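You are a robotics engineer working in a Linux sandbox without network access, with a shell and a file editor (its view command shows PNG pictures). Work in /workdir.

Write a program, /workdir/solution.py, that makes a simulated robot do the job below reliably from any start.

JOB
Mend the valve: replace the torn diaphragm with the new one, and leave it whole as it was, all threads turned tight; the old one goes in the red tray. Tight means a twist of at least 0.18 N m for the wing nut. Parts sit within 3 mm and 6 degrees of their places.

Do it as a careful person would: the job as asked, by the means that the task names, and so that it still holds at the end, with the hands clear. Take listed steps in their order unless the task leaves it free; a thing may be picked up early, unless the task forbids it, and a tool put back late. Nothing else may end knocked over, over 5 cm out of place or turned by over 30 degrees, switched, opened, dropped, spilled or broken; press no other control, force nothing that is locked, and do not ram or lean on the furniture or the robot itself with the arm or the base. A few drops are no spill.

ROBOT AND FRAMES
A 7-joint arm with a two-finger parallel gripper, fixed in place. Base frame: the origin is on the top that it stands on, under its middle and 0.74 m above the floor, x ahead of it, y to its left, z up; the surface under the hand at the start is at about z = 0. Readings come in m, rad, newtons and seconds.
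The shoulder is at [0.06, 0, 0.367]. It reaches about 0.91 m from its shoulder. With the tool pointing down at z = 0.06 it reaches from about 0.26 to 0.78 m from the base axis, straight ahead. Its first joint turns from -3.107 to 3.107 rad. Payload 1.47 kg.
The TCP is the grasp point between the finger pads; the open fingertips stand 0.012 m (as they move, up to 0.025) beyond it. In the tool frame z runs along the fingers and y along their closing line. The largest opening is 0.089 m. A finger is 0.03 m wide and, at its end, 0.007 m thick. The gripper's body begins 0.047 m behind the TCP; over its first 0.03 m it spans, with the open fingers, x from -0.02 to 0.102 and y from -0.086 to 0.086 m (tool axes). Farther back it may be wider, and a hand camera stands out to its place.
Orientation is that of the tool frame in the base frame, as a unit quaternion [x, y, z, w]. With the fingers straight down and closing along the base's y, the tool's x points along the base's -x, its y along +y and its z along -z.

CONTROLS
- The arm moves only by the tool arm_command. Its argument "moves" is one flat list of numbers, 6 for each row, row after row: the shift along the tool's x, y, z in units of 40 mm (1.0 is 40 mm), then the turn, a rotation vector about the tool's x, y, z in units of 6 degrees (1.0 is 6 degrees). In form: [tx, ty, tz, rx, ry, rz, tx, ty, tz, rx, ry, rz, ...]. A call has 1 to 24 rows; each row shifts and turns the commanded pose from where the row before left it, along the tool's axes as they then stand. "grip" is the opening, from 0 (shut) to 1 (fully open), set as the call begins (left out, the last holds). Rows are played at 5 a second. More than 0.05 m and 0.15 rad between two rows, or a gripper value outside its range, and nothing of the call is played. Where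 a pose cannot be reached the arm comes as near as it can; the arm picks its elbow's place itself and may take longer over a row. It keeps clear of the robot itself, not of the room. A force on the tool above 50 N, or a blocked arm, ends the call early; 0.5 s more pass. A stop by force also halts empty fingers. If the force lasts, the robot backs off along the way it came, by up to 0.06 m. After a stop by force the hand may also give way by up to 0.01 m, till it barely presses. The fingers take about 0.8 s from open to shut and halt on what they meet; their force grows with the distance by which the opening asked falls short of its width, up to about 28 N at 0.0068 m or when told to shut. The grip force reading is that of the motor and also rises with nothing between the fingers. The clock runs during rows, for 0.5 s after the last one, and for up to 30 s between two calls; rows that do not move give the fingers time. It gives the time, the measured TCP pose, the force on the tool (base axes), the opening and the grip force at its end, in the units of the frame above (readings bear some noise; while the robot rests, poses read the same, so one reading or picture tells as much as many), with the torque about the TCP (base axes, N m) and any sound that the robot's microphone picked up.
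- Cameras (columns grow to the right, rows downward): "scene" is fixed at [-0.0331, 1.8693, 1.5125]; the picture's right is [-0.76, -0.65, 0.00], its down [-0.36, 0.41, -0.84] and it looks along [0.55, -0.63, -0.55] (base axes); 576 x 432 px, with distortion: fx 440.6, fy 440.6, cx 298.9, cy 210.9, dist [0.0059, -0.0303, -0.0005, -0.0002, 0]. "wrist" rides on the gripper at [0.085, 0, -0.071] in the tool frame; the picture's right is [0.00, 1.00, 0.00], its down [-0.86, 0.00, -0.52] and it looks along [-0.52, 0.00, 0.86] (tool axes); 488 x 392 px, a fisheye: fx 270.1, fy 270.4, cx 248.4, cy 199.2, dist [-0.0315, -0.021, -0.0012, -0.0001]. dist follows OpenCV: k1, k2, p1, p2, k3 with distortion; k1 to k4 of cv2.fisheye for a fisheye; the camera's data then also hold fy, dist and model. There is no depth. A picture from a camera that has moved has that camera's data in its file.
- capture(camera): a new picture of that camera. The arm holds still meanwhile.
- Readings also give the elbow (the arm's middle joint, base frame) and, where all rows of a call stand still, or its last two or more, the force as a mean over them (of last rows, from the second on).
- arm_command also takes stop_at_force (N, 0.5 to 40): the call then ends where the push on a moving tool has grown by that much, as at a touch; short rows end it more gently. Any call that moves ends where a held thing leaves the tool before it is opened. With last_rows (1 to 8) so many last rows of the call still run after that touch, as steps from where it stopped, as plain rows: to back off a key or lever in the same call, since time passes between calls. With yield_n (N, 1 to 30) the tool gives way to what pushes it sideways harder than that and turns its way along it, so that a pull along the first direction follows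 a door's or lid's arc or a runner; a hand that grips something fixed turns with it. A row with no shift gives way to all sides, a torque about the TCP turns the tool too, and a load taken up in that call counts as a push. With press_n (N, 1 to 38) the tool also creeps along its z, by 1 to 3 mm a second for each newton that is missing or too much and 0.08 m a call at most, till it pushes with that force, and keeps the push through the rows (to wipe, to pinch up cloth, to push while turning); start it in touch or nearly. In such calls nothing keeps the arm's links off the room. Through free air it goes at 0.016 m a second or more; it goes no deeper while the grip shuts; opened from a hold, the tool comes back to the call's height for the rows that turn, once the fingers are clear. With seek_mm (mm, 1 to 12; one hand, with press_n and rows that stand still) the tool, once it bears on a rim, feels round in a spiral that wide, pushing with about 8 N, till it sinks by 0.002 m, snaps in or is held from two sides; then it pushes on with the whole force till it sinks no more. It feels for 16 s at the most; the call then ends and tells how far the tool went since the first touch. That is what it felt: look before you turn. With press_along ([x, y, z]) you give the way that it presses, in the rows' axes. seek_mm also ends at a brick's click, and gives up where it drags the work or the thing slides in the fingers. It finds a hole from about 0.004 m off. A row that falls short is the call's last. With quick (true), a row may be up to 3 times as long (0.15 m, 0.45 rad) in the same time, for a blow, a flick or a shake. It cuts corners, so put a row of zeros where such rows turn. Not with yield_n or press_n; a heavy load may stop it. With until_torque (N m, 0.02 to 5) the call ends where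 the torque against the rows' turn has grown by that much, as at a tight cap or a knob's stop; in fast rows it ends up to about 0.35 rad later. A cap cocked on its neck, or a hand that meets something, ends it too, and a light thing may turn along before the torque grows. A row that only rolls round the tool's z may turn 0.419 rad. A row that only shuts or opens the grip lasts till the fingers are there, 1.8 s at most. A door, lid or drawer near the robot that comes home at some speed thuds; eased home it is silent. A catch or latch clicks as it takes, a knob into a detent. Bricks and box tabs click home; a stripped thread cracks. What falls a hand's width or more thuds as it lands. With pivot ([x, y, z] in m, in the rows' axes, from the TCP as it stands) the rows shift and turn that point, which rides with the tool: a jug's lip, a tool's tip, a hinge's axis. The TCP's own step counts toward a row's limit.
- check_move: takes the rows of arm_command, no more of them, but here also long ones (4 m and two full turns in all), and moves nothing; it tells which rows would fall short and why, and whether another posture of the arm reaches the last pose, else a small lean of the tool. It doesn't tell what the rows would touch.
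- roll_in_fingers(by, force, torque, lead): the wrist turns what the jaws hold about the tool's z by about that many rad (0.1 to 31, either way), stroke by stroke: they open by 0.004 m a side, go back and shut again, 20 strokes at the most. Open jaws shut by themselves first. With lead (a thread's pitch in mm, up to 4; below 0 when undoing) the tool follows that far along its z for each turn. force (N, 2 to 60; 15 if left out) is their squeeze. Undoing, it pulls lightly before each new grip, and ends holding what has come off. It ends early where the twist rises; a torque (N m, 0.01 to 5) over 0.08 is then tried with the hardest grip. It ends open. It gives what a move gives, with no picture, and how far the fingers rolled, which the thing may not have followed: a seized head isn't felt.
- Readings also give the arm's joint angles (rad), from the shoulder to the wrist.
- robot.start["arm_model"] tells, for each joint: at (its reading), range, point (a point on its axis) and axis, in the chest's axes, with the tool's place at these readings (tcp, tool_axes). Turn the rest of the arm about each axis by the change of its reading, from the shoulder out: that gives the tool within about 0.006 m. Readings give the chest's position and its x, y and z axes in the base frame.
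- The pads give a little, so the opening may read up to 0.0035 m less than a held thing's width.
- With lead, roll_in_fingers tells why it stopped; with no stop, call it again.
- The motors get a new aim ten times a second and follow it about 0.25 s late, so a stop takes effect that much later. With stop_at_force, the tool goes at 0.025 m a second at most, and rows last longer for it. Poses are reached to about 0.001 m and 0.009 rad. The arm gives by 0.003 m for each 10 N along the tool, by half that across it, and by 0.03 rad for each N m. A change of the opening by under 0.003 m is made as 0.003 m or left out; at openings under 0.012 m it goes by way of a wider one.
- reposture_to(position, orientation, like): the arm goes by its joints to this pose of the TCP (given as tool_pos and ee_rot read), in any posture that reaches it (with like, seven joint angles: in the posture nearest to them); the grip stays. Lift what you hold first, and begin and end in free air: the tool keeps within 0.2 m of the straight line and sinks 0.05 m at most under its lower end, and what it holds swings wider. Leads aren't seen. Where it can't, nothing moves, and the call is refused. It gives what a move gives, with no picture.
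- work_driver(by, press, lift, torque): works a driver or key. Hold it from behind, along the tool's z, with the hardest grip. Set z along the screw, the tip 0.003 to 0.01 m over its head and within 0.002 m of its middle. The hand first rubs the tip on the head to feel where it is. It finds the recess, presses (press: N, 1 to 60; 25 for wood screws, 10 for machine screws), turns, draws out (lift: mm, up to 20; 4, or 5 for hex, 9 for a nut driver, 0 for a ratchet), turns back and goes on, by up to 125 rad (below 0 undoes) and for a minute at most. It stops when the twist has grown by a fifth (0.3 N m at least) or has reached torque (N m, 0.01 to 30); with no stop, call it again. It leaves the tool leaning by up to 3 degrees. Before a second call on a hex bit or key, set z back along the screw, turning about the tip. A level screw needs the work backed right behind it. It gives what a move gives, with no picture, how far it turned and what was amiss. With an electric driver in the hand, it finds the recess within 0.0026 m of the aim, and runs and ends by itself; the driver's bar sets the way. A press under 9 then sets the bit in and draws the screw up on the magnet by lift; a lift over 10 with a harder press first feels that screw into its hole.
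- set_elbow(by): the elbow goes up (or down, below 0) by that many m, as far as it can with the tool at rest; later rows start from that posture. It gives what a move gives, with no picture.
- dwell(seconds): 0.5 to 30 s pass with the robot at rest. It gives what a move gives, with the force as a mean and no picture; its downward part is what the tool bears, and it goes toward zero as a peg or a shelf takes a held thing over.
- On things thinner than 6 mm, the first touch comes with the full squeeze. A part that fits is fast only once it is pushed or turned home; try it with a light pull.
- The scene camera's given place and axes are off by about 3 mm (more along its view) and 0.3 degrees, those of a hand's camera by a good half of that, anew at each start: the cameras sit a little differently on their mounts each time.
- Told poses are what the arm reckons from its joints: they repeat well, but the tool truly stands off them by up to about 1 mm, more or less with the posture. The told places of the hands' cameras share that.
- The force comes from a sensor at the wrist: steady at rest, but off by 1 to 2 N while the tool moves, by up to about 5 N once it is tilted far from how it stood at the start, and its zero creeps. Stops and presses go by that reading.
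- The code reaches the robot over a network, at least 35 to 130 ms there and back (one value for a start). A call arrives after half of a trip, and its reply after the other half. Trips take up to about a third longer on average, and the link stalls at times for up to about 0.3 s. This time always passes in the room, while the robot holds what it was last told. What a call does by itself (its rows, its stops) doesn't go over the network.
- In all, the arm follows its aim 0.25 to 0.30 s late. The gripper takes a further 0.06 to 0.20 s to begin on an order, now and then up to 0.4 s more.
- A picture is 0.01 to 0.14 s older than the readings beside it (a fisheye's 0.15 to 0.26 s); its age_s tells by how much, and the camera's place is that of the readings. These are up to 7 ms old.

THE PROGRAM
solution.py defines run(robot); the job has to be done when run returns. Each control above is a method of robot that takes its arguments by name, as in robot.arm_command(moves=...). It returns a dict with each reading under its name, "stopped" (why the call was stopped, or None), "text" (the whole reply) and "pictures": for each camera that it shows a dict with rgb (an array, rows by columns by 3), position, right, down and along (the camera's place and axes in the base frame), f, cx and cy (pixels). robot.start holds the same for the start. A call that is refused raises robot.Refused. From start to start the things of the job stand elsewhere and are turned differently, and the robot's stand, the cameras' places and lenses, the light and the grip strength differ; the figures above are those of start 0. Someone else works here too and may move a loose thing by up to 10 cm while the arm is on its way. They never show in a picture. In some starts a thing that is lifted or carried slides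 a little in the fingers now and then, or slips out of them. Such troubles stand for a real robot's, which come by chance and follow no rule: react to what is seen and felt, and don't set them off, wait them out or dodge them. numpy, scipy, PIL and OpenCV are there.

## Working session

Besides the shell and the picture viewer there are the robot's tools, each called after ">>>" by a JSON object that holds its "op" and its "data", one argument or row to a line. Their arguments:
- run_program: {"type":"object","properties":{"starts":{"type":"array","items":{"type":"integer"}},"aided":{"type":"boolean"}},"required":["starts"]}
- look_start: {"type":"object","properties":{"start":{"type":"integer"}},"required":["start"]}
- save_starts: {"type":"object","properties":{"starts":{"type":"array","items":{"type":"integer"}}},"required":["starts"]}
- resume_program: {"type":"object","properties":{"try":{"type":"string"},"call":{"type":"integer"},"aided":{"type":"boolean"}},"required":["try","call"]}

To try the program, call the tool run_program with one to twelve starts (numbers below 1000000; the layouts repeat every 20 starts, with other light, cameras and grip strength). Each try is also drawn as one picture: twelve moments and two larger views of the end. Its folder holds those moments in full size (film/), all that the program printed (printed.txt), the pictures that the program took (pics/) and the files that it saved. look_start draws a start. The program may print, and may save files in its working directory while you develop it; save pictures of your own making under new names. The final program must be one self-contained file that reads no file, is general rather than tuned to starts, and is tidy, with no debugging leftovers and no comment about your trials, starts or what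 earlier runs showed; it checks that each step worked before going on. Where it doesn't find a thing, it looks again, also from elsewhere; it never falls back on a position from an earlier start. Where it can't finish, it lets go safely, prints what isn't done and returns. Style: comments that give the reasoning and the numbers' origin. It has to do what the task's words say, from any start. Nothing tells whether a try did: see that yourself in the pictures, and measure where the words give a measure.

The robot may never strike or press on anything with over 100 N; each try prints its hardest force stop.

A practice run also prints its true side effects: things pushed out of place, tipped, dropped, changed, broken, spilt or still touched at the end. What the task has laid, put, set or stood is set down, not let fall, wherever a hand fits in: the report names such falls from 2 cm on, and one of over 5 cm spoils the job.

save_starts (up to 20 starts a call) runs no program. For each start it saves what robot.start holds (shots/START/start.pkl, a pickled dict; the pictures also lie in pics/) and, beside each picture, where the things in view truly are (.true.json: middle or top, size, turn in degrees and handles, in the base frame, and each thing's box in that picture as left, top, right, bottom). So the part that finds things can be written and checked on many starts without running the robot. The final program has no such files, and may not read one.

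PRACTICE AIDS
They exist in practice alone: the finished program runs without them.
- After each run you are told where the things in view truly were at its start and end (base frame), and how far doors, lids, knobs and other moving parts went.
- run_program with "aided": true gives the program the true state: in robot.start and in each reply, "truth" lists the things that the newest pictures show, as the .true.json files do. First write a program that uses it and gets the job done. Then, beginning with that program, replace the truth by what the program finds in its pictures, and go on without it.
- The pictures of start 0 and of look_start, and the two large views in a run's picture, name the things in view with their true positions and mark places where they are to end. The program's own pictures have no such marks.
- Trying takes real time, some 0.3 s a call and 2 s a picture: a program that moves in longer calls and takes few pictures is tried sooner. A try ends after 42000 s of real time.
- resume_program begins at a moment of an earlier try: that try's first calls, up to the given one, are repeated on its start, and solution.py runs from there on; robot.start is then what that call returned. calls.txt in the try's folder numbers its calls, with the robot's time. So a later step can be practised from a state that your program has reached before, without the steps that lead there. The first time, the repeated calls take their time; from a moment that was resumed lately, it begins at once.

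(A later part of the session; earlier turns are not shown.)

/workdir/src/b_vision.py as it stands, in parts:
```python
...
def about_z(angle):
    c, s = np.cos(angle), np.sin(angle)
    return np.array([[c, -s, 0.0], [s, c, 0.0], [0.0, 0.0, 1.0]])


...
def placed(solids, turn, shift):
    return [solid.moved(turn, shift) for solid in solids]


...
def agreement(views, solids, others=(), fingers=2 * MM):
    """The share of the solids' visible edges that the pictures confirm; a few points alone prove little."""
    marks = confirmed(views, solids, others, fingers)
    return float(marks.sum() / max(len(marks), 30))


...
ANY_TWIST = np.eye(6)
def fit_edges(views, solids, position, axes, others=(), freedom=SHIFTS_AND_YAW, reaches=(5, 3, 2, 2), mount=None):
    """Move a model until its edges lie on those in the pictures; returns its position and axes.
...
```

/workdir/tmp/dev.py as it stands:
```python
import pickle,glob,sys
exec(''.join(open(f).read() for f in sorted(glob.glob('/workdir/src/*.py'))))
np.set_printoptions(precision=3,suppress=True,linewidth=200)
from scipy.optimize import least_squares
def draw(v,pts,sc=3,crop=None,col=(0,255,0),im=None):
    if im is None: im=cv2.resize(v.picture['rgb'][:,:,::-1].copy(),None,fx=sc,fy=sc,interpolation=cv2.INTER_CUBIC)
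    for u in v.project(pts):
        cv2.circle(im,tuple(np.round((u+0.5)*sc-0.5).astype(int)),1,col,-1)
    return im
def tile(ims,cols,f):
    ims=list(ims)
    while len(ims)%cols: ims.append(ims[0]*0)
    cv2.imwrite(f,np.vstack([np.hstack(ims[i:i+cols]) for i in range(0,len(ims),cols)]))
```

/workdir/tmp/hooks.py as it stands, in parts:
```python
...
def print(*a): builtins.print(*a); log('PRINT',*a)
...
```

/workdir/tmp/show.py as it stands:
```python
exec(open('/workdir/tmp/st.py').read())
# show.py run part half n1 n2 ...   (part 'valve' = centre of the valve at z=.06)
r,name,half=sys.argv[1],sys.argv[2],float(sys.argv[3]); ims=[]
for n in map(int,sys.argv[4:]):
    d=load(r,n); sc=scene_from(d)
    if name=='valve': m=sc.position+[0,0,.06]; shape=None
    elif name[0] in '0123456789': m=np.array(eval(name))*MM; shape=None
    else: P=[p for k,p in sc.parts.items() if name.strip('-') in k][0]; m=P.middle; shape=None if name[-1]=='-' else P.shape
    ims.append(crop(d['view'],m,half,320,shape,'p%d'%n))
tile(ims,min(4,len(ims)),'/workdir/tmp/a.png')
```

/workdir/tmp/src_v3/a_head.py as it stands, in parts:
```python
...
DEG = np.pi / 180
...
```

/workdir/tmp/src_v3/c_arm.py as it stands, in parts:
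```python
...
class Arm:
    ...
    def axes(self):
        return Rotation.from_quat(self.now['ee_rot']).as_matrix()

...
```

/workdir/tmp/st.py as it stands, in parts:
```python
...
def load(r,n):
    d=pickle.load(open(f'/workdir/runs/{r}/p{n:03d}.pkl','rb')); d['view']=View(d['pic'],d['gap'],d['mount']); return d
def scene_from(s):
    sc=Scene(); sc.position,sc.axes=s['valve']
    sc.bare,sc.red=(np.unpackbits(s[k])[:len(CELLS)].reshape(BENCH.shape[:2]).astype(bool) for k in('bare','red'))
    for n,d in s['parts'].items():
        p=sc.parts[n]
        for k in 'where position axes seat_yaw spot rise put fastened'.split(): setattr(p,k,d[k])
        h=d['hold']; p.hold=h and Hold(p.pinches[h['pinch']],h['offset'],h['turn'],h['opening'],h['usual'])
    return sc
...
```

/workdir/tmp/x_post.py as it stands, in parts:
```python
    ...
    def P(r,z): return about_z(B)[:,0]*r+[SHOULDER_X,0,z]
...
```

```bash
cd /workdir && cat tmp/st.py; python3 tmp/show.py 029_start44 "335,-265,10" 60 34 35 36 37; sed -n '/c826/,/c905/p' runs/029_start44/log.txt | cut -c1-220 | head -70
```

```text
exec(open('/workdir/tmp/dev.py').read())
import re
def load(r,n):
    d=pickle.load(open(f'/workdir/runs/{r}/p{n:03d}.pkl','rb')); d['view']=View(d['pic'],d['gap'],d['mount']); return d
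def scene_from(s):
    sc=Scene(); sc.position,sc.axes=s['valve']
    sc.bare,sc.red=(np.unpackbits(s[k])[:len(CELLS)].reshape(BENCH.shape[:2]).astype(bool) for k in('bare','red'))
    for n,d in s['parts'].items():
        p=sc.parts[n]
        for k in 'where position axes seat_yaw spot rise put fastened'.split(): setattr(p,k,d[k])
        h=d['hold']; p.hold=h and Hold(p.pinches[h['pinch']],h['offset'],h['turn'],h['opening'],h['usual'])
    return sc
def crop(v,m,half,S=250,shape=None,txt='',others=()):
    dist=np.linalg.norm(m-v.eye); u=v.project(m); r=half*MM/dist*270
    M=np.array([[S/2/r,0,S/2-u[0]*S/2/r],[0,S/2/r,S/2-u[1]*S/2/r]])
    im=cv2.warpAffine((255*(v.picture['rgb'][:,:,::-1]/255.)**0.75).astype(np.uint8),M,(S,S),flags=cv2.INTER_CUBIC)
    if shape is not None:
        for q in v.project(v.edges(shape,others,spacing=1.5*MM)[0]): cv2.circle(im,tuple(np.round(M@[*q,1]).astype(int)),1,(0,255,0),-1)
    cv2.putText(im,txt,(2,12),0,.4,(255,255,255)); return im
 c826 p125 search_part(first wing nut:lost) -> False at [409.  164.8   6.2] tilt 90 TRUE-est [-1.3  0.8 -0.2] tilt 90/90 yaw 180 
 c826 p125 search_part(first wing nut:lost) -> True at [409.7 165.3   4.5] tilt 84 TRUE-est [-1.8  0.1  0.7] tilt 90/84 yaw 180 cpu 61.2
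2225s c826 > pick_up(first wing nut:loose)
 c831 p125 shift_clear(first wing nut:loose) ->  p [402.7 183.   72.6] yaw 40 lean -0 F [ 0.1 -0.1 -0.7] Mz 0.02 gap 0.0 cpu 7.4
c831 X pick_up(first wing nut:loose) the first wing nut lay out of the fingers' reach | p [402.7 183.   72.6] yaw 40 lean -0 F [ 0.1 -0.1 -0.7] Mz 0.02 gap 0.0 q [ 0.5  0.3  0.   2.5 -0.   0.3 -0.2]
PRINT Setback: the first wing nut lay out of the fingers' reach.
2270s c831 > get_clear()
2277s c834 > find_part(first wing nut:lost)
 c840 p128 search_part(first wing nut:lost) -> False at [377.7 197.4   4.5] tilt 84 TRUE-est [ -3.8 -11.    0.7] tilt 90/84 yaw -140 
 c840 p128 search_part(first wing nut:lost) -> True at [378.9 182.6   5.7] tilt 90 TRUE-est [-1.5  0.2  0.3] tilt 90/90 yaw -179 cpu 51.7
2291s c840 > pick_up(first wing nut:loose)
 part p129 first wing nut True [-1.3  1.5] -4.6 agree 0.56 TRUE-est [-0.8 -0.9  0.3] tilt 90/90 yaw -174
 hold pinch 1 offset [-16.  -0.  21.] opening 48 righting 90
 c848 p129 approach(first wing nut:lost) ->  p [385.8 197.3  26.5] yaw 59 lean -0 F [-0.2  0.5 -0.6] Mz 0.03 gap 47.9 
 c850 X close_on(first wing nut:lost) the first wing nut is not between the fingers | p [386.  199.4  31.3] yaw 59 lean -0 F [ 0.3  0.  -0.4] Mz 0.04 gap 48.5 q [ 0.4  0.5  0.1  2.5 -0.2  0.2 -0.3]
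c850 X pick_up(first wing nut:loose) the first wing nut is not between the fingers | p [386.  199.4  31.3] yaw 59 lean -0 F [ 0.3  0.  -0.4] Mz 0.04 gap 48.5 q [ 0.4  0.5  0.1  2.5 -0.2  0.2 -0.3]
PRINT Setback: the first wing nut is not between the fingers.
2338s c850 > get_clear()
2347s c853 > find_part(first wing nut:lost)
 c860 p132 search_part(first wing nut:lost) -> False at [377.7 184.1   5.7] tilt 90 TRUE-est [ 12.2 -15.9  -0.7] tilt 121/90 yaw 121 
 c860 p132 search_part(first wing nut:lost) -> True at [388.9 174.8   9.2] tilt 121 TRUE-est [-1.7  0.5 -0.1] tilt 121/121 yaw -177 cpu 51.0
2360s c860 > pick_up(first wing nut:loose)
 part p133 first wing nut True [-0.9 -0.8] 2.8 agree 0.67 TRUE-est [-0.9  1.  -0.1] tilt 121/121 yaw -180
 hold pinch 1 offset [-20.6   0.   16.8] opening 48 righting 121
 c865 p133 approach(first wing nut:lost) ->  p [408.1 173.9  25.3] yaw -0 lean -0 F [-0.3  0.   0. ] Mz 0.03 gap 48.5 
 c866 p133 close_on(first wing nut:lost) ->  p [408.2 173.9  25.8] yaw -0 lean -0 F [-0.1 -0.1 -0.5] Mz 0.03 gap 28.4 
 c868 p133 lift(first wing nut:lost) ->  p [408.2 174.   38. ] yaw -0 lean -0 F [-0.3  0.2  0. ] Mz 0.02 gap 28.4 
2404s c868 > set_down(first wing nut:hand, bench)
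 c874 p133 let_go(first wing nut:hand) ->  p [397.1 158.9  66.5] yaw 25 lean 31 F [ 0.2  0.3 -0.3] Mz 0.01 gap 47.9 
c877 p133 reposture() ->  p [397.7 159.2 340.5] yaw 25 lean 0 F [-0.3  0.   0.1] Mz 0.03 gap 47.9 
2422s c877 > find_part(first wing nut:lost)
 c883 p136 search_part(first wing nut:lost) -> False at [408.9 164.7   5.8] tilt 90 TRUE-est [-1.1  0.9  0.2] tilt 90/90 yaw 180 
 c883 p136 search_part(first wing nut:lost) -> True at [409.9 165.    4.5] tilt 85 TRUE-est [-2.   0.3  0.8] tilt 90/85 yaw 179 cpu 61.6
2436s c883 > pick_up(first wing nut:loose)
 c888 p136 shift_clear(first wing nut:loose) ->  p [403.2 183.2  72.2] yaw 40 lean -0 F [-0.5  0.4 -0.2] Mz 0.04 gap 0.0 cpu 7.5
c888 X pick_up(first wing nut:loose) the first wing nut lay out of the fingers' reach | p [403.2 183.2  72.2] yaw 40 lean -0 F [-0.5  0.4 -0.2] Mz 0.04 gap 0.0 q [ 0.5  0.3  0.   2.5 -0.   0.3 -0.2]
PRINT Setback: the first wing nut lay out of the fingers' reach.
2482s c888 > get_clear()
2489s c891 > find_part(first wing nut:lost)
 c897 p139 search_part(first wing nut:lost) -> False at [378.1 196.8   4.5] tilt 85 TRUE-est [ -4.2 -10.4   0.8] tilt 90/85 yaw -145 
 c897 p139 search_part(first wing nut:lost) -> True at [378.3 182.9   5.7] tilt 90 TRUE-est [-1.3  0.1  0.3] tilt 90/90 yaw -179 cpu 52.4
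2503s c897 > pick_up(first wing nut:loose)
 part p140 first wing nut True [-1.3  1.6] -5.7 agree 0.58 TRUE-est [-0.7 -1.   0.3] tilt 90/90 yaw -173
 hold pinch 1 offset [-16.  -0.  21.] opening 48 righting 90
 c902 p140 approach(first wing nut:lost) ->  p [386.7 197.7  26.2] yaw 54 lean 0 F [-0.2  0.1 -0.2] Mz 0.03 gap 48.5 
 c904 X close_on(first wing nut:lost) the first wing nut is not between the fingers | p [385.3 200.9  29.9] yaw 55 lean 0 F [ 0.2  0.  -0.5] Mz 0.04 gap 47.6 q [ 0.4  0.5  0.1  2.5 -0.2  0.2 -0.2]
c904 X pick_up(first wing nut:loose) the first wing nut is not between the fingers | p [385.3 200.9  29.9] yaw 55 lean 0 F [ 0.2  0.  -0.5] Mz 0.04 gap 47.6 q [ 0.4  0.5  0.1  2.5 -0.2  0.2 -0.2]
PRINT Setback: the first wing nut is not between the fingers.
2548s c904 > get_clear()
PRINT Setback: dev: too many searches.
2557s c908 > get_clear()
PRINT Setback: dev: too many searches.
PRINT Stopped: the first wing nut cannot be brought to the valve.
2560s c911 > withdraw()
 2560s c911 > get_clear()
PRINT Not done: the torn diaphragm has not been laid in the red tray; the first wing nut is not in its place; the coil is not in its place; the cap is not in its place.
END cpu 1402
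```

View /workdir/tmp/a.png

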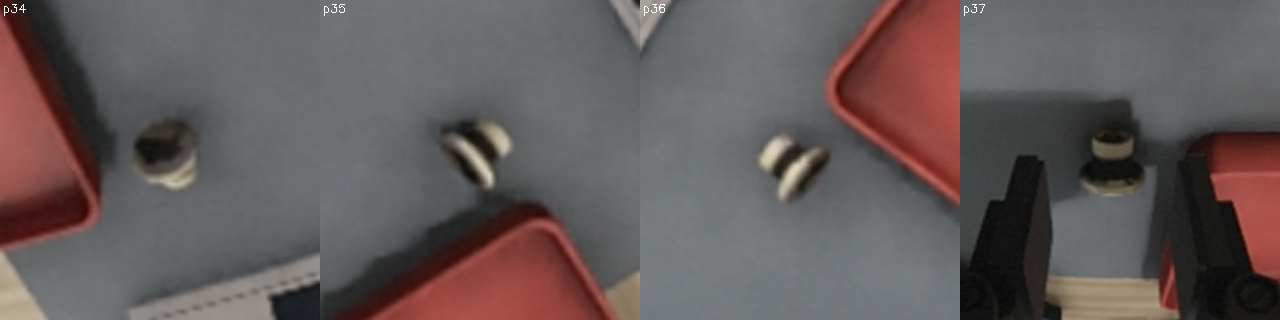

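```bash
cd /workdir && ls runs/029_start44 | grep -v -E '^(p|s)[0-9]+.pkl' ; python3 - <<'E'
exec(open('/workdir/tmp/st.py').read())
ims=[]
for n in (1,2,34,36):
    d=load('029_start44',n); ims.append(d['pic']['rgb'][:,:,::-1].copy())
    if n==2:
        for t in d['truth']: print(t['name'],np.round(np.array(t['centre'])*1000),t.get('size'),t.get('yaw'))
tile(ims,2,'/workdir/tmp/a.png')
E
```

```text
calls.txt
film
film.png
log.txt
pics
printed.txt
solution.py
fill valve body [ 460. -109.   43.] [0.15, 0.11, 0.085] 142.0
new diaphragm [276. -34.  13.] [0.026, 0.026, 0.018] -168.0
valve bonnet [ 460. -109.   79.] [0.042, 0.042, 0.068] 142.0
clamp bracket [ 460. -109.   72.] [0.11, 0.034, 0.006] 142.0
solenoid coil [ 463. -105.   90.] [0.034, 0.044, 0.03] 142.0
wing nut [ 494. -135.   83.] [0.028, 0.012, 0.016] 142.0
wing nut [426. -83.  83.] [0.028, 0.012, 0.016] 142.0
coil cap [ 460. -109.  112.] [0.024, 0.024, 0.012] 142.0Traceback (most recent call last):
  File "<stdin>", line 6, in <module>
KeyError: 'centre'
```

View /workdir/tmp/a.png

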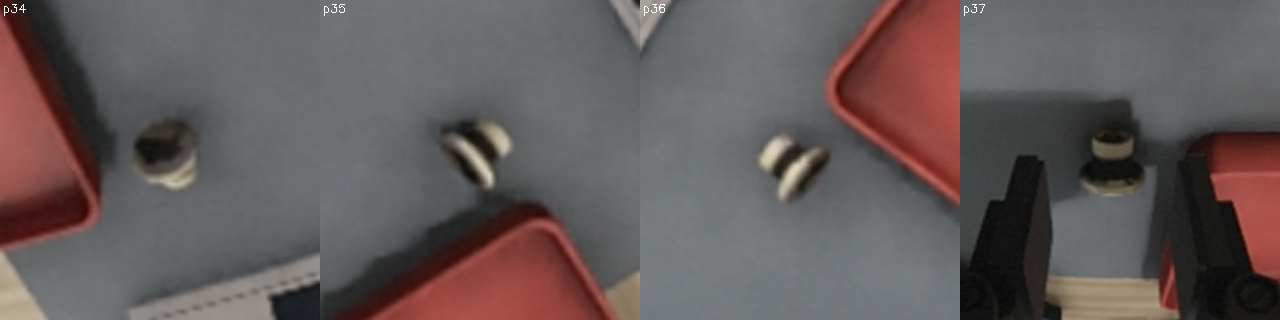

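```bash
cd /workdir && python3 - <<'E'
exec(open('/workdir/tmp/st.py').read())
ims=[]
for n in (1,2,34,36):
    d=load('029_start44',n); ims.append(d['pic']['rgb'][:,:,::-1].copy())
    if n==2:
        for t in d['truth']:
            if 'centre' not in t or 'tray' in t['name']: print(t)
tile(ims,2,'/workdir/tmp/a.png')
E
```

```text
{'name': 'scrap', 'top': [0.24, -0.215, 0.004], 'size': [0.134, 0.114], 'yaw': 180.0}
{'name': 'white spares tray', 'centre': [0.276, -0.034, 0.006], 'size': [0.11, 0.1, 0.012], 'yaw': -168.0, 'tilt': 0, 'foot_top_z': [0.0, 0.012]}
```

View /workdir/tmp/a.png

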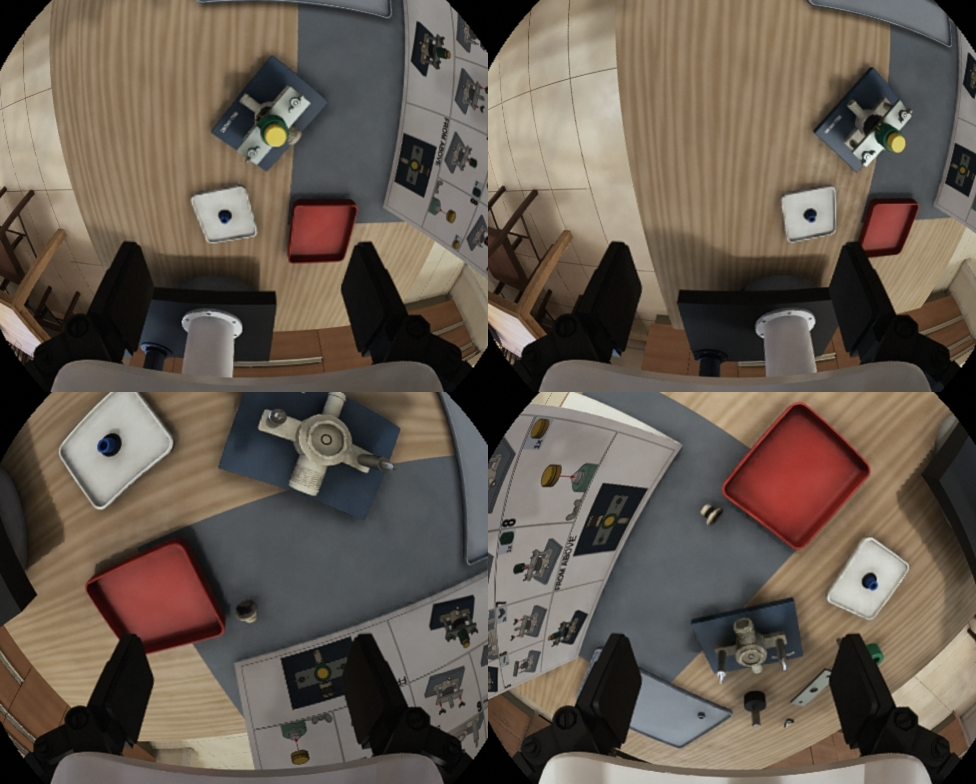

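```bash
cd /workdir && python3 - <<'E'
import json,glob,numpy as np
names=set()
for s in range(20):
    T={}
    for f in glob.glob(f'shots/{s}/**/*.true.json',recursive=True):
        d=json.load(open(f)); d=d if isinstance(d,list) else d.get('things',d)
        for t in d: T[t['name']]=t
    if s==0:
        for k,t in T.items():
            if not any(w in k for w in('nut','coil','bonnet','bracket','diaph','plunger')): print(t)
    out=[]
    for k,t in T.items():
        if any(w in k for w in('scrap','leaflet','tray','sheet','instr')): out.append('%s %s %s %s'%(k[:8],np.round(np.array(t.get('centre',t.get('top')))*1000).astype(int),np.round(np.array(t['size'])*1000).astype(int),t.get('yaw')))
    print(s,' | '.join(out))
E
```

```text
{'name': 'fill valve body', 'centre': [0.546, -0.027, 0.043], 'size': [0.15, 0.11, 0.085], 'yaw': 138.0, 'tilt': 0, 'foot_top_z': [0.0, 0.085], 'box': [435, 249, 466, 272]}
{'name': 'scrap', 'top': [0.29, -0.215, 0.004], 'size': [0.134, 0.114], 'yaw': 180.0}
{'name': 'white spares tray', 'centre': [0.331, -0.037, 0.006], 'size': [0.11, 0.1, 0.012], 'yaw': 180.0, 'tilt': 0, 'foot_top_z': [0.0, 0.012], 'box': [477, 268, 505, 287]}
0 scrap [ 290 -215    4] [134 114] 180.0 | white sp [331 -37   6] [110 100  12] 180.0
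1 scrap [ 190 -315    4] [134 114] 180.0 | white sp [ 219 -113    6] [110 100  12] -150.0
2 scrap [ 240 -165    4] [134 114] 180.0 | white sp [277   0   6] [110 100  12] 178.0
3 scrap [ 189 -311    4] [134 114] 180.0 | white sp [ 223 -134    6] [110 100  12] -147.0 | red tray [ 189 -311   13] [140 120  25] 180.0 | valve le [ 462 -530  133] [420 193 265] 176.0 | grey wor [ 696 -249    8] [240 300  15] -179.0
4 scrap [ 240 -215    4] [134 114] 180.0 | white sp [276 -34   6] [110 100  12] -168.0
5 scrap [ 190 -265    4] [134 114] 180.0 | white sp [220 -65   6] [110 100  12] 154.0 | grey wor [ 680 -210    8] [240 300  15] 180.0
6 scrap [ 290 -315    4] [134 114] 180.0 | white sp [ 332 -141    6] [110 100  12] 172.0 | red tray [ 290 -315   13] [140 120  25] 180.0
7 scrap [ 140 -265    4] [134 114] 180.0 | white sp [187 -79   6] [110 100  12] 175.0 | grey wor [ 630 -210    8] [240 300  15] 180.0
8 scrap [ 290 -315    4] [134 114] 180.0 | red tray [ 290 -315   13] [140 120  25] 180.0 | valve le [ 549 -533  133] [420 193 265] 178.0 | white sp [ 328 -172    6] [110 100  12] 164.0
9 scrap [ 290 -315    4] [134 114] 180.0 | white sp [ 344 -183    6] [110 100  12] -175.0
10 scrap [ 290 -315    4] [134 114] 180.0 | white sp [ 341 -156    6] [110 100  12] -157.0
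11 scrap [ 290 -265    4] [134 114] 180.0 | white sp [348 -70   6] [110 100  12] -177.0
12 scrap [ 240 -315    4] [134 114] 180.0 | red tray [ 240 -315   13] [140 120  25] 180.0 | white sp [ 287 -138    6] [110 100  12] -175.0
13 scrap [ 290 -315    4] [134 114] 180.0 | white sp [ 323 -145    6] [110 100  12] -148.0
14 scrap [ 140 -265    4] [134 114] 180.0 | grey wor [ 649 -210    8] [240 300  15] -180.0 | white sp [ 177 -127    6] [110 100  12] 165.0
15 scrap [ 290 -215    4] [134 114] -180.0 | red tray [ 290 -215   13] [140 120  25] -180.0 | white sp [317 -39   6] [110 100  12] -179.0 | valve le [ 565 -432  133] [420 193 265] 180.0
16 scrap [ 190 -315    4] [134 114] 180.0 | white sp [ 219 -127    6] [110 100  12] 178.0
17 scrap [ 290 -215    4] [134 114] 180.0 | white sp [312 -67   6] [110 100  12] -171.0
18 scrap [ 140 -315    4] [134 114] 180.0 | red tray [ 140 -315   13] [140 120  25] 180.0 | valve le [ 417 -537  133] [420 193 265] -180.0 | white sp [ 188 -149    6] [110 100  12] -162.0
19 scrap [ 290 -265    4] [134 114] 180.0 | white sp [ 334 -110    6] [110 100  12] -172.0
```

View /workdir/start0/pics/000_scene.png

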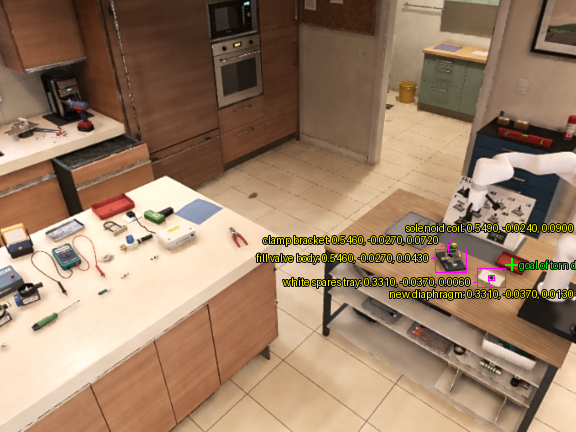

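```bash
cd /workdir && for r in 028_start4{1,2,3,4,7,9} 028_start5{4,7} 029_start{41,54,57}; do echo "== $r"; grep -A1 -E "DROP.*nut|search_part\(.* nut.*True|(close_on|approach|pick_up|set_down)\(.*nut.*\) [a-z]" runs/$r/log.txt | grep -E "nut|hold pinch" | grep -v -E "PRINT|> |False" | sed -E 's/ +/ /g; s/ wing nut/N/g; s/\| p.*//; s/search_part/S/; s/cpu.*//' | cut -c1-130 | head -14; done 2>&1 | head -120
```

```text
== 028_start41
 DROP secondN on 13/18 at [-46. -58.8 115.1]
 c588 X insert(secondN:hand) the secondN has slipped out of the fingers 
c603 X pick_up(secondN:loose) the secondN lay out of the fingers' reach 
c716 X pick_up(firstN:loose) the firstN is not where it was 
 DROP firstN on 12/18 at [ 25.3 -39.7 118.4]
 c737 X insert(firstN:hand) the firstN has slipped out of the fingers 
c755 X pick_up(firstN:loose) the firstN lay out of the fingers' reach 
c771 X pick_up(firstN:loose) the firstN lay out of the fingers' reach 
c787 X pick_up(firstN:loose) the firstN lay out of the fingers' reach 
c803 X pick_up(firstN:loose) the firstN lay out of the fingers' reach 
c819 X pick_up(firstN:loose) the firstN lay out of the fingers' reach 
c835 X pick_up(firstN:loose) the firstN lay out of the fingers' reach 
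 c850 X approach(firstN:lost) something is in the way to the firstN 
c850 X pick_up(firstN:loose) something is in the way to the firstN 
== 028_start42
 DROP firstN off 5/17 at [ 23.9 -77. 96.9]
c134 X set_down(firstN:hand, bench) the firstN has slipped out of the fingers 
c149 X pick_up(firstN:loose) the firstN lay out of the fingers' reach 
 DROP secondN off 2/15 at [-67.4 -18.7 127.8]
c430 X set_down(secondN:hand, bench) the secondN has slipped out of the fingers 
 c448 X close_on(secondN:lost) the secondN is not between the fingers 
c448 X pick_up(secondN:loose) the secondN is not between the fingers 
c464 X pick_up(secondN:loose) the secondN lay out of the fingers' reach 
 DROP secondN on 14/15 at [-43.1 -0.3 126.9]
 c909 X insert(secondN:hand) the secondN has slipped out of the fingers 
== 028_start43
 DROP firstN off 2/15 at [ 52.4 -19.4 126.4]
c415 X set_down(firstN:hand, bench) the firstN has slipped out of the fingers 
c432 X pick_up(firstN:loose) the firstN lay out of the fingers' reach 
c447 X pick_up(firstN:loose) the firstN lay out of the fingers' reach 
c462 X pick_up(firstN:loose) the firstN lay out of the fingers' reach 
c477 X pick_up(firstN:loose) the firstN lay out of the fingers' reach 
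c492 X pick_up(firstN:loose) the firstN lay out of the fingers' reach 
c507 X pick_up(firstN:loose) the firstN lay out of the fingers' reach 
 DROP secondN off 16/19 at [ 8.9 -263.2 46.7]
c665 X set_down(secondN:hand, bench) the secondN has slipped out of the fingers 
 DROP secondN on 16/19 at [-45.1 -15.9 126.5]
 c1053 X insert(secondN:hand) the secondN has slipped out of the fingers 
c1068 X pick_up(secondN:loose) the secondN lay out of the fingers' reach 
c1097 X pick_up(secondN:loose) the secondN lay out of the fingers' reach 
== 028_start44
 DROP secondN off 9/19 at [ -28.5 -141.9 80.3]
c227 X set_down(secondN:hand, bench) the secondN has slipped out of the fingers 
c269 X pick_up(secondN:loose) the secondN has moved 
 c289 X close_on(secondN:lost) the secondN is not between the fingers 
c289 X pick_up(secondN:loose) the secondN is not between the fingers 
 c313 X close_on(secondN:lost) the secondN is not between the fingers 
c313 X pick_up(secondN:loose) the secondN is not between the fingers 
c334 X pick_up(secondN:loose) the secondN has moved 
 c351 X approach(secondN:lost) something is in the way to the secondN 
c351 X pick_up(secondN:loose) something is in the way to the secondN 
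c369 X pick_up(secondN:loose) the secondN lay out of the fingers' reach 
== 028_start47
 DROP firstN off 2/19 at [ 10.8 -7.4 153.7]
c150 X set_down(firstN:hand, bench) the firstN has slipped out of the fingers 
c163 X pick_up(firstN:loose) the firstN lay out of the fingers' reach 
c184 X set_down(firstN:hand, bench) the firstN has slipped out of the fingers 
 DROP secondN off 1/17 at [-58.8 -1.5 127.1]
c397 X set_down(secondN:hand, bench) the secondN has slipped out of the fingers 
== 028_start49
== 028_start54
 DROP firstN off 11/19 at [ -18.6 -171.3 70.2]
c143 X set_down(firstN:hand, bench) the firstN has slipped out of the fingers 
 DROP secondN off 2/21 at [-42.6 -30.6 127.1]
c392 X set_down(secondN:hand, bench) the secondN has slipped out of the fingers 
== 028_start57
 DROP secondN on 14/19 at [-28.8 -54.3 114.7]
 c648 X insert(secondN:hand) the secondN has slipped out of the fingers 
 c666 X close_on(secondN:lost) the secondN is not between the fingers 
c666 X pick_up(secondN:loose) the secondN is not between the fingers 
c690 X set_down(secondN:hand, bench) a move fell short (out of reach) 
c751 X set_down(secondN:hand, bench) the secondN has slipped out of the fingers 
c777 X pick_up(secondN:loose) the secondN has moved 
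c857 X pick_up(secondN:loose) the secondN lay out of the fingers' reach 
== 029_start41
 DROP secondN off 9/18 at [ -25.8 -162.1 74. ]
c505 X set_down(secondN:hand, bench) the secondN has slipped out of the fingers 
== 029_start54
 DROP secondN on 20/21 at [-43.3 0.1 129.6]
 c662 X insert(secondN:hand) the secondN has slipped out of the fingers 
 DROP firstN on 10/20 at [ -3.7 -115.6 44.5]
 c779 X insert(firstN:hand) the firstN has slipped out of the fingers 
== 029_start57
```

```bash
cd /workdir && python3 tmp/show.py 029_start44 "385,180,6" 25 126 127 128 129 130 131 132 133
```

```text
(no output)
```

View /workdir/tmp/a.png

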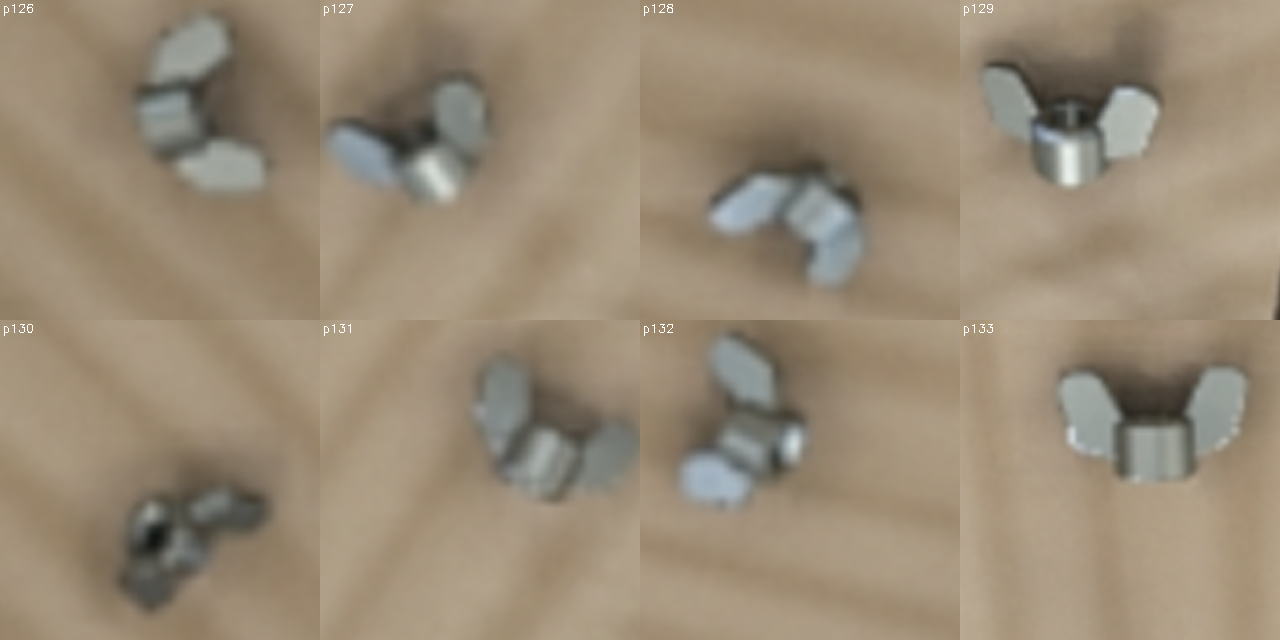

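```bash
cd /workdir && python3 tmp/show.py 029_start44 "409,165,6" 25 123 124 125 121 134 135 136 122; cat tmp/t17.py; ls runs/029_start44/s08*; grep -n "unreach" runs/029_start44/log.txt | tail -5 | cut -c1-200
```

```text
exec(open('/workdir/tmp/st.py').read())
import time
d=load('027_start23',30); 
for name in sys.argv[1:] or ['cap','coil','first wing nut','bonnet','plunger','new diaphragm','torn diaphragm']:
  sc=scene_from(d); part=sc.parts[name]
  for rest in part.rests[1:4]:
    out=[]
    for yaw in (0,90,180,270):
        sc=scene_from(d); part=sc.parts[name]; part.where='lost'; spot=sc.free_spots(part)[0]
        part.lay(*part.resting(spot,about_z(bearing(spot)+yaw*DEG)@rest))
        hs=list(islice(ways_to_take(sc,part),60))
        if not hs: out.append('none'); continue
        h=hs[0]; pos,ax=h.tool_pose(part.position,part.axes); part.hold=h; part.where='hand'
        w=next(ways_to_put(sc,part,sc.free_spots(part)),None)
        rl=np.degrees(righting_lean(part,h.turn)); pl=np.degrees(np.arcsin(w[2][2,0])) if w else np.nan
        out.append('p%d pick%.0f r%.0f put%.0f>%.0f n%d'%(part.pinches.index(h.pinch),np.degrees(np.arcsin(ax[2,0])),np.degrees(roll_of(pos,ax)),pl,rl-pl,len(hs)))
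    print('%-8s %3.0f'%(name[:8],np.degrees(np.arccos(rest[2,2]))),' | '.join(out),flush=True)
runs/029_start44/s0802.pkl
runs/029_start44/s0817.pkl
runs/029_start44/s0826.pkl
runs/029_start44/s0834.pkl
runs/029_start44/s0840.pkl
runs/029_start44/s0853.pkl
runs/029_start44/s0860.pkl
runs/029_start44/s0874.pkl
runs/029_start44/s0883.pkl
runs/029_start44/s0891.pkl
runs/029_start44/s0897.pkl
```

View /workdir/tmp/a.png

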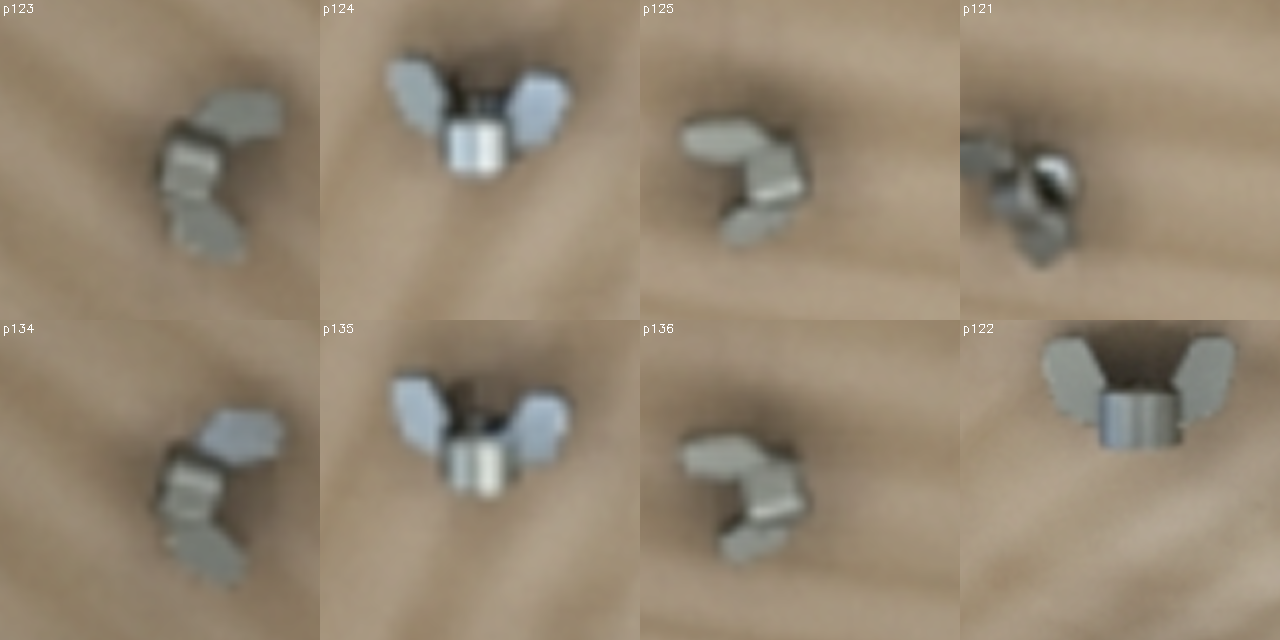

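```bash
cd /workdir && cp -r src tmp/src_v4 && python3 - <<'E'
exec(open('/workdir/tmp/st.py').read())
# free fits of the nut on its side, and of the trays
for ns in ((123,124,125),(126,127,128),(134,135,136),(137,138,139)):
    ds=[load('029_start44',n) for n in ns]; sc=scene_from(load('029_start44',ns[-1]+1)); P=sc.parts['first wing nut']; vs=[d['view'] for d in ds]
    if ns[0] in(123,134):
        s=pickle.load(open('runs/029_start44/s%04d.pkl'%(826 if ns[0]==123 else 883),'rb')); sc=scene_from(s); P=sc.parts['first wing nut']
    out=[]
    for spin in(-20,0,20):
        p,a=fit_edges(vs,P.solids,P.position,P.axes@about_z(spin*DEG),(),ANY_TWIST,(4,3,2,2,2))
        out.append('tilt %.0f roll %.0f z %.1f ag %.2f'%(np.degrees(np.arccos(a[2,2])),np.degrees(np.arcsin(a[2,0])),p[2]*1e3,agreement(vs,placed(P.solids,a,p))))
    print(ns,out)
E
```

```text
(123, 124, 125) ['tilt 84 roll -18 z 4.5 ag 0.71', 'tilt 84 roll -18 z 4.5 ag 0.71', 'tilt 84 roll -18 z 4.5 ag 0.71']
(126, 127, 128) ['tilt 90 roll -19 z 5.8 ag 0.73', 'tilt 90 roll -19 z 5.8 ag 0.73', 'tilt 91 roll -18 z 5.7 ag 0.73']
(134, 135, 136) ['tilt 86 roll -17 z 4.5 ag 0.73', 'tilt 85 roll -17 z 4.4 ag 0.73', 'tilt 84 roll -17 z 4.4 ag 0.73']
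(137, 138, 139) ['tilt 91 roll -20 z 5.9 ag 0.72', 'tilt 91 roll -19 z 5.8 ag 0.72', 'tilt 92 roll -15 z 5.7 ag 0.70']
```

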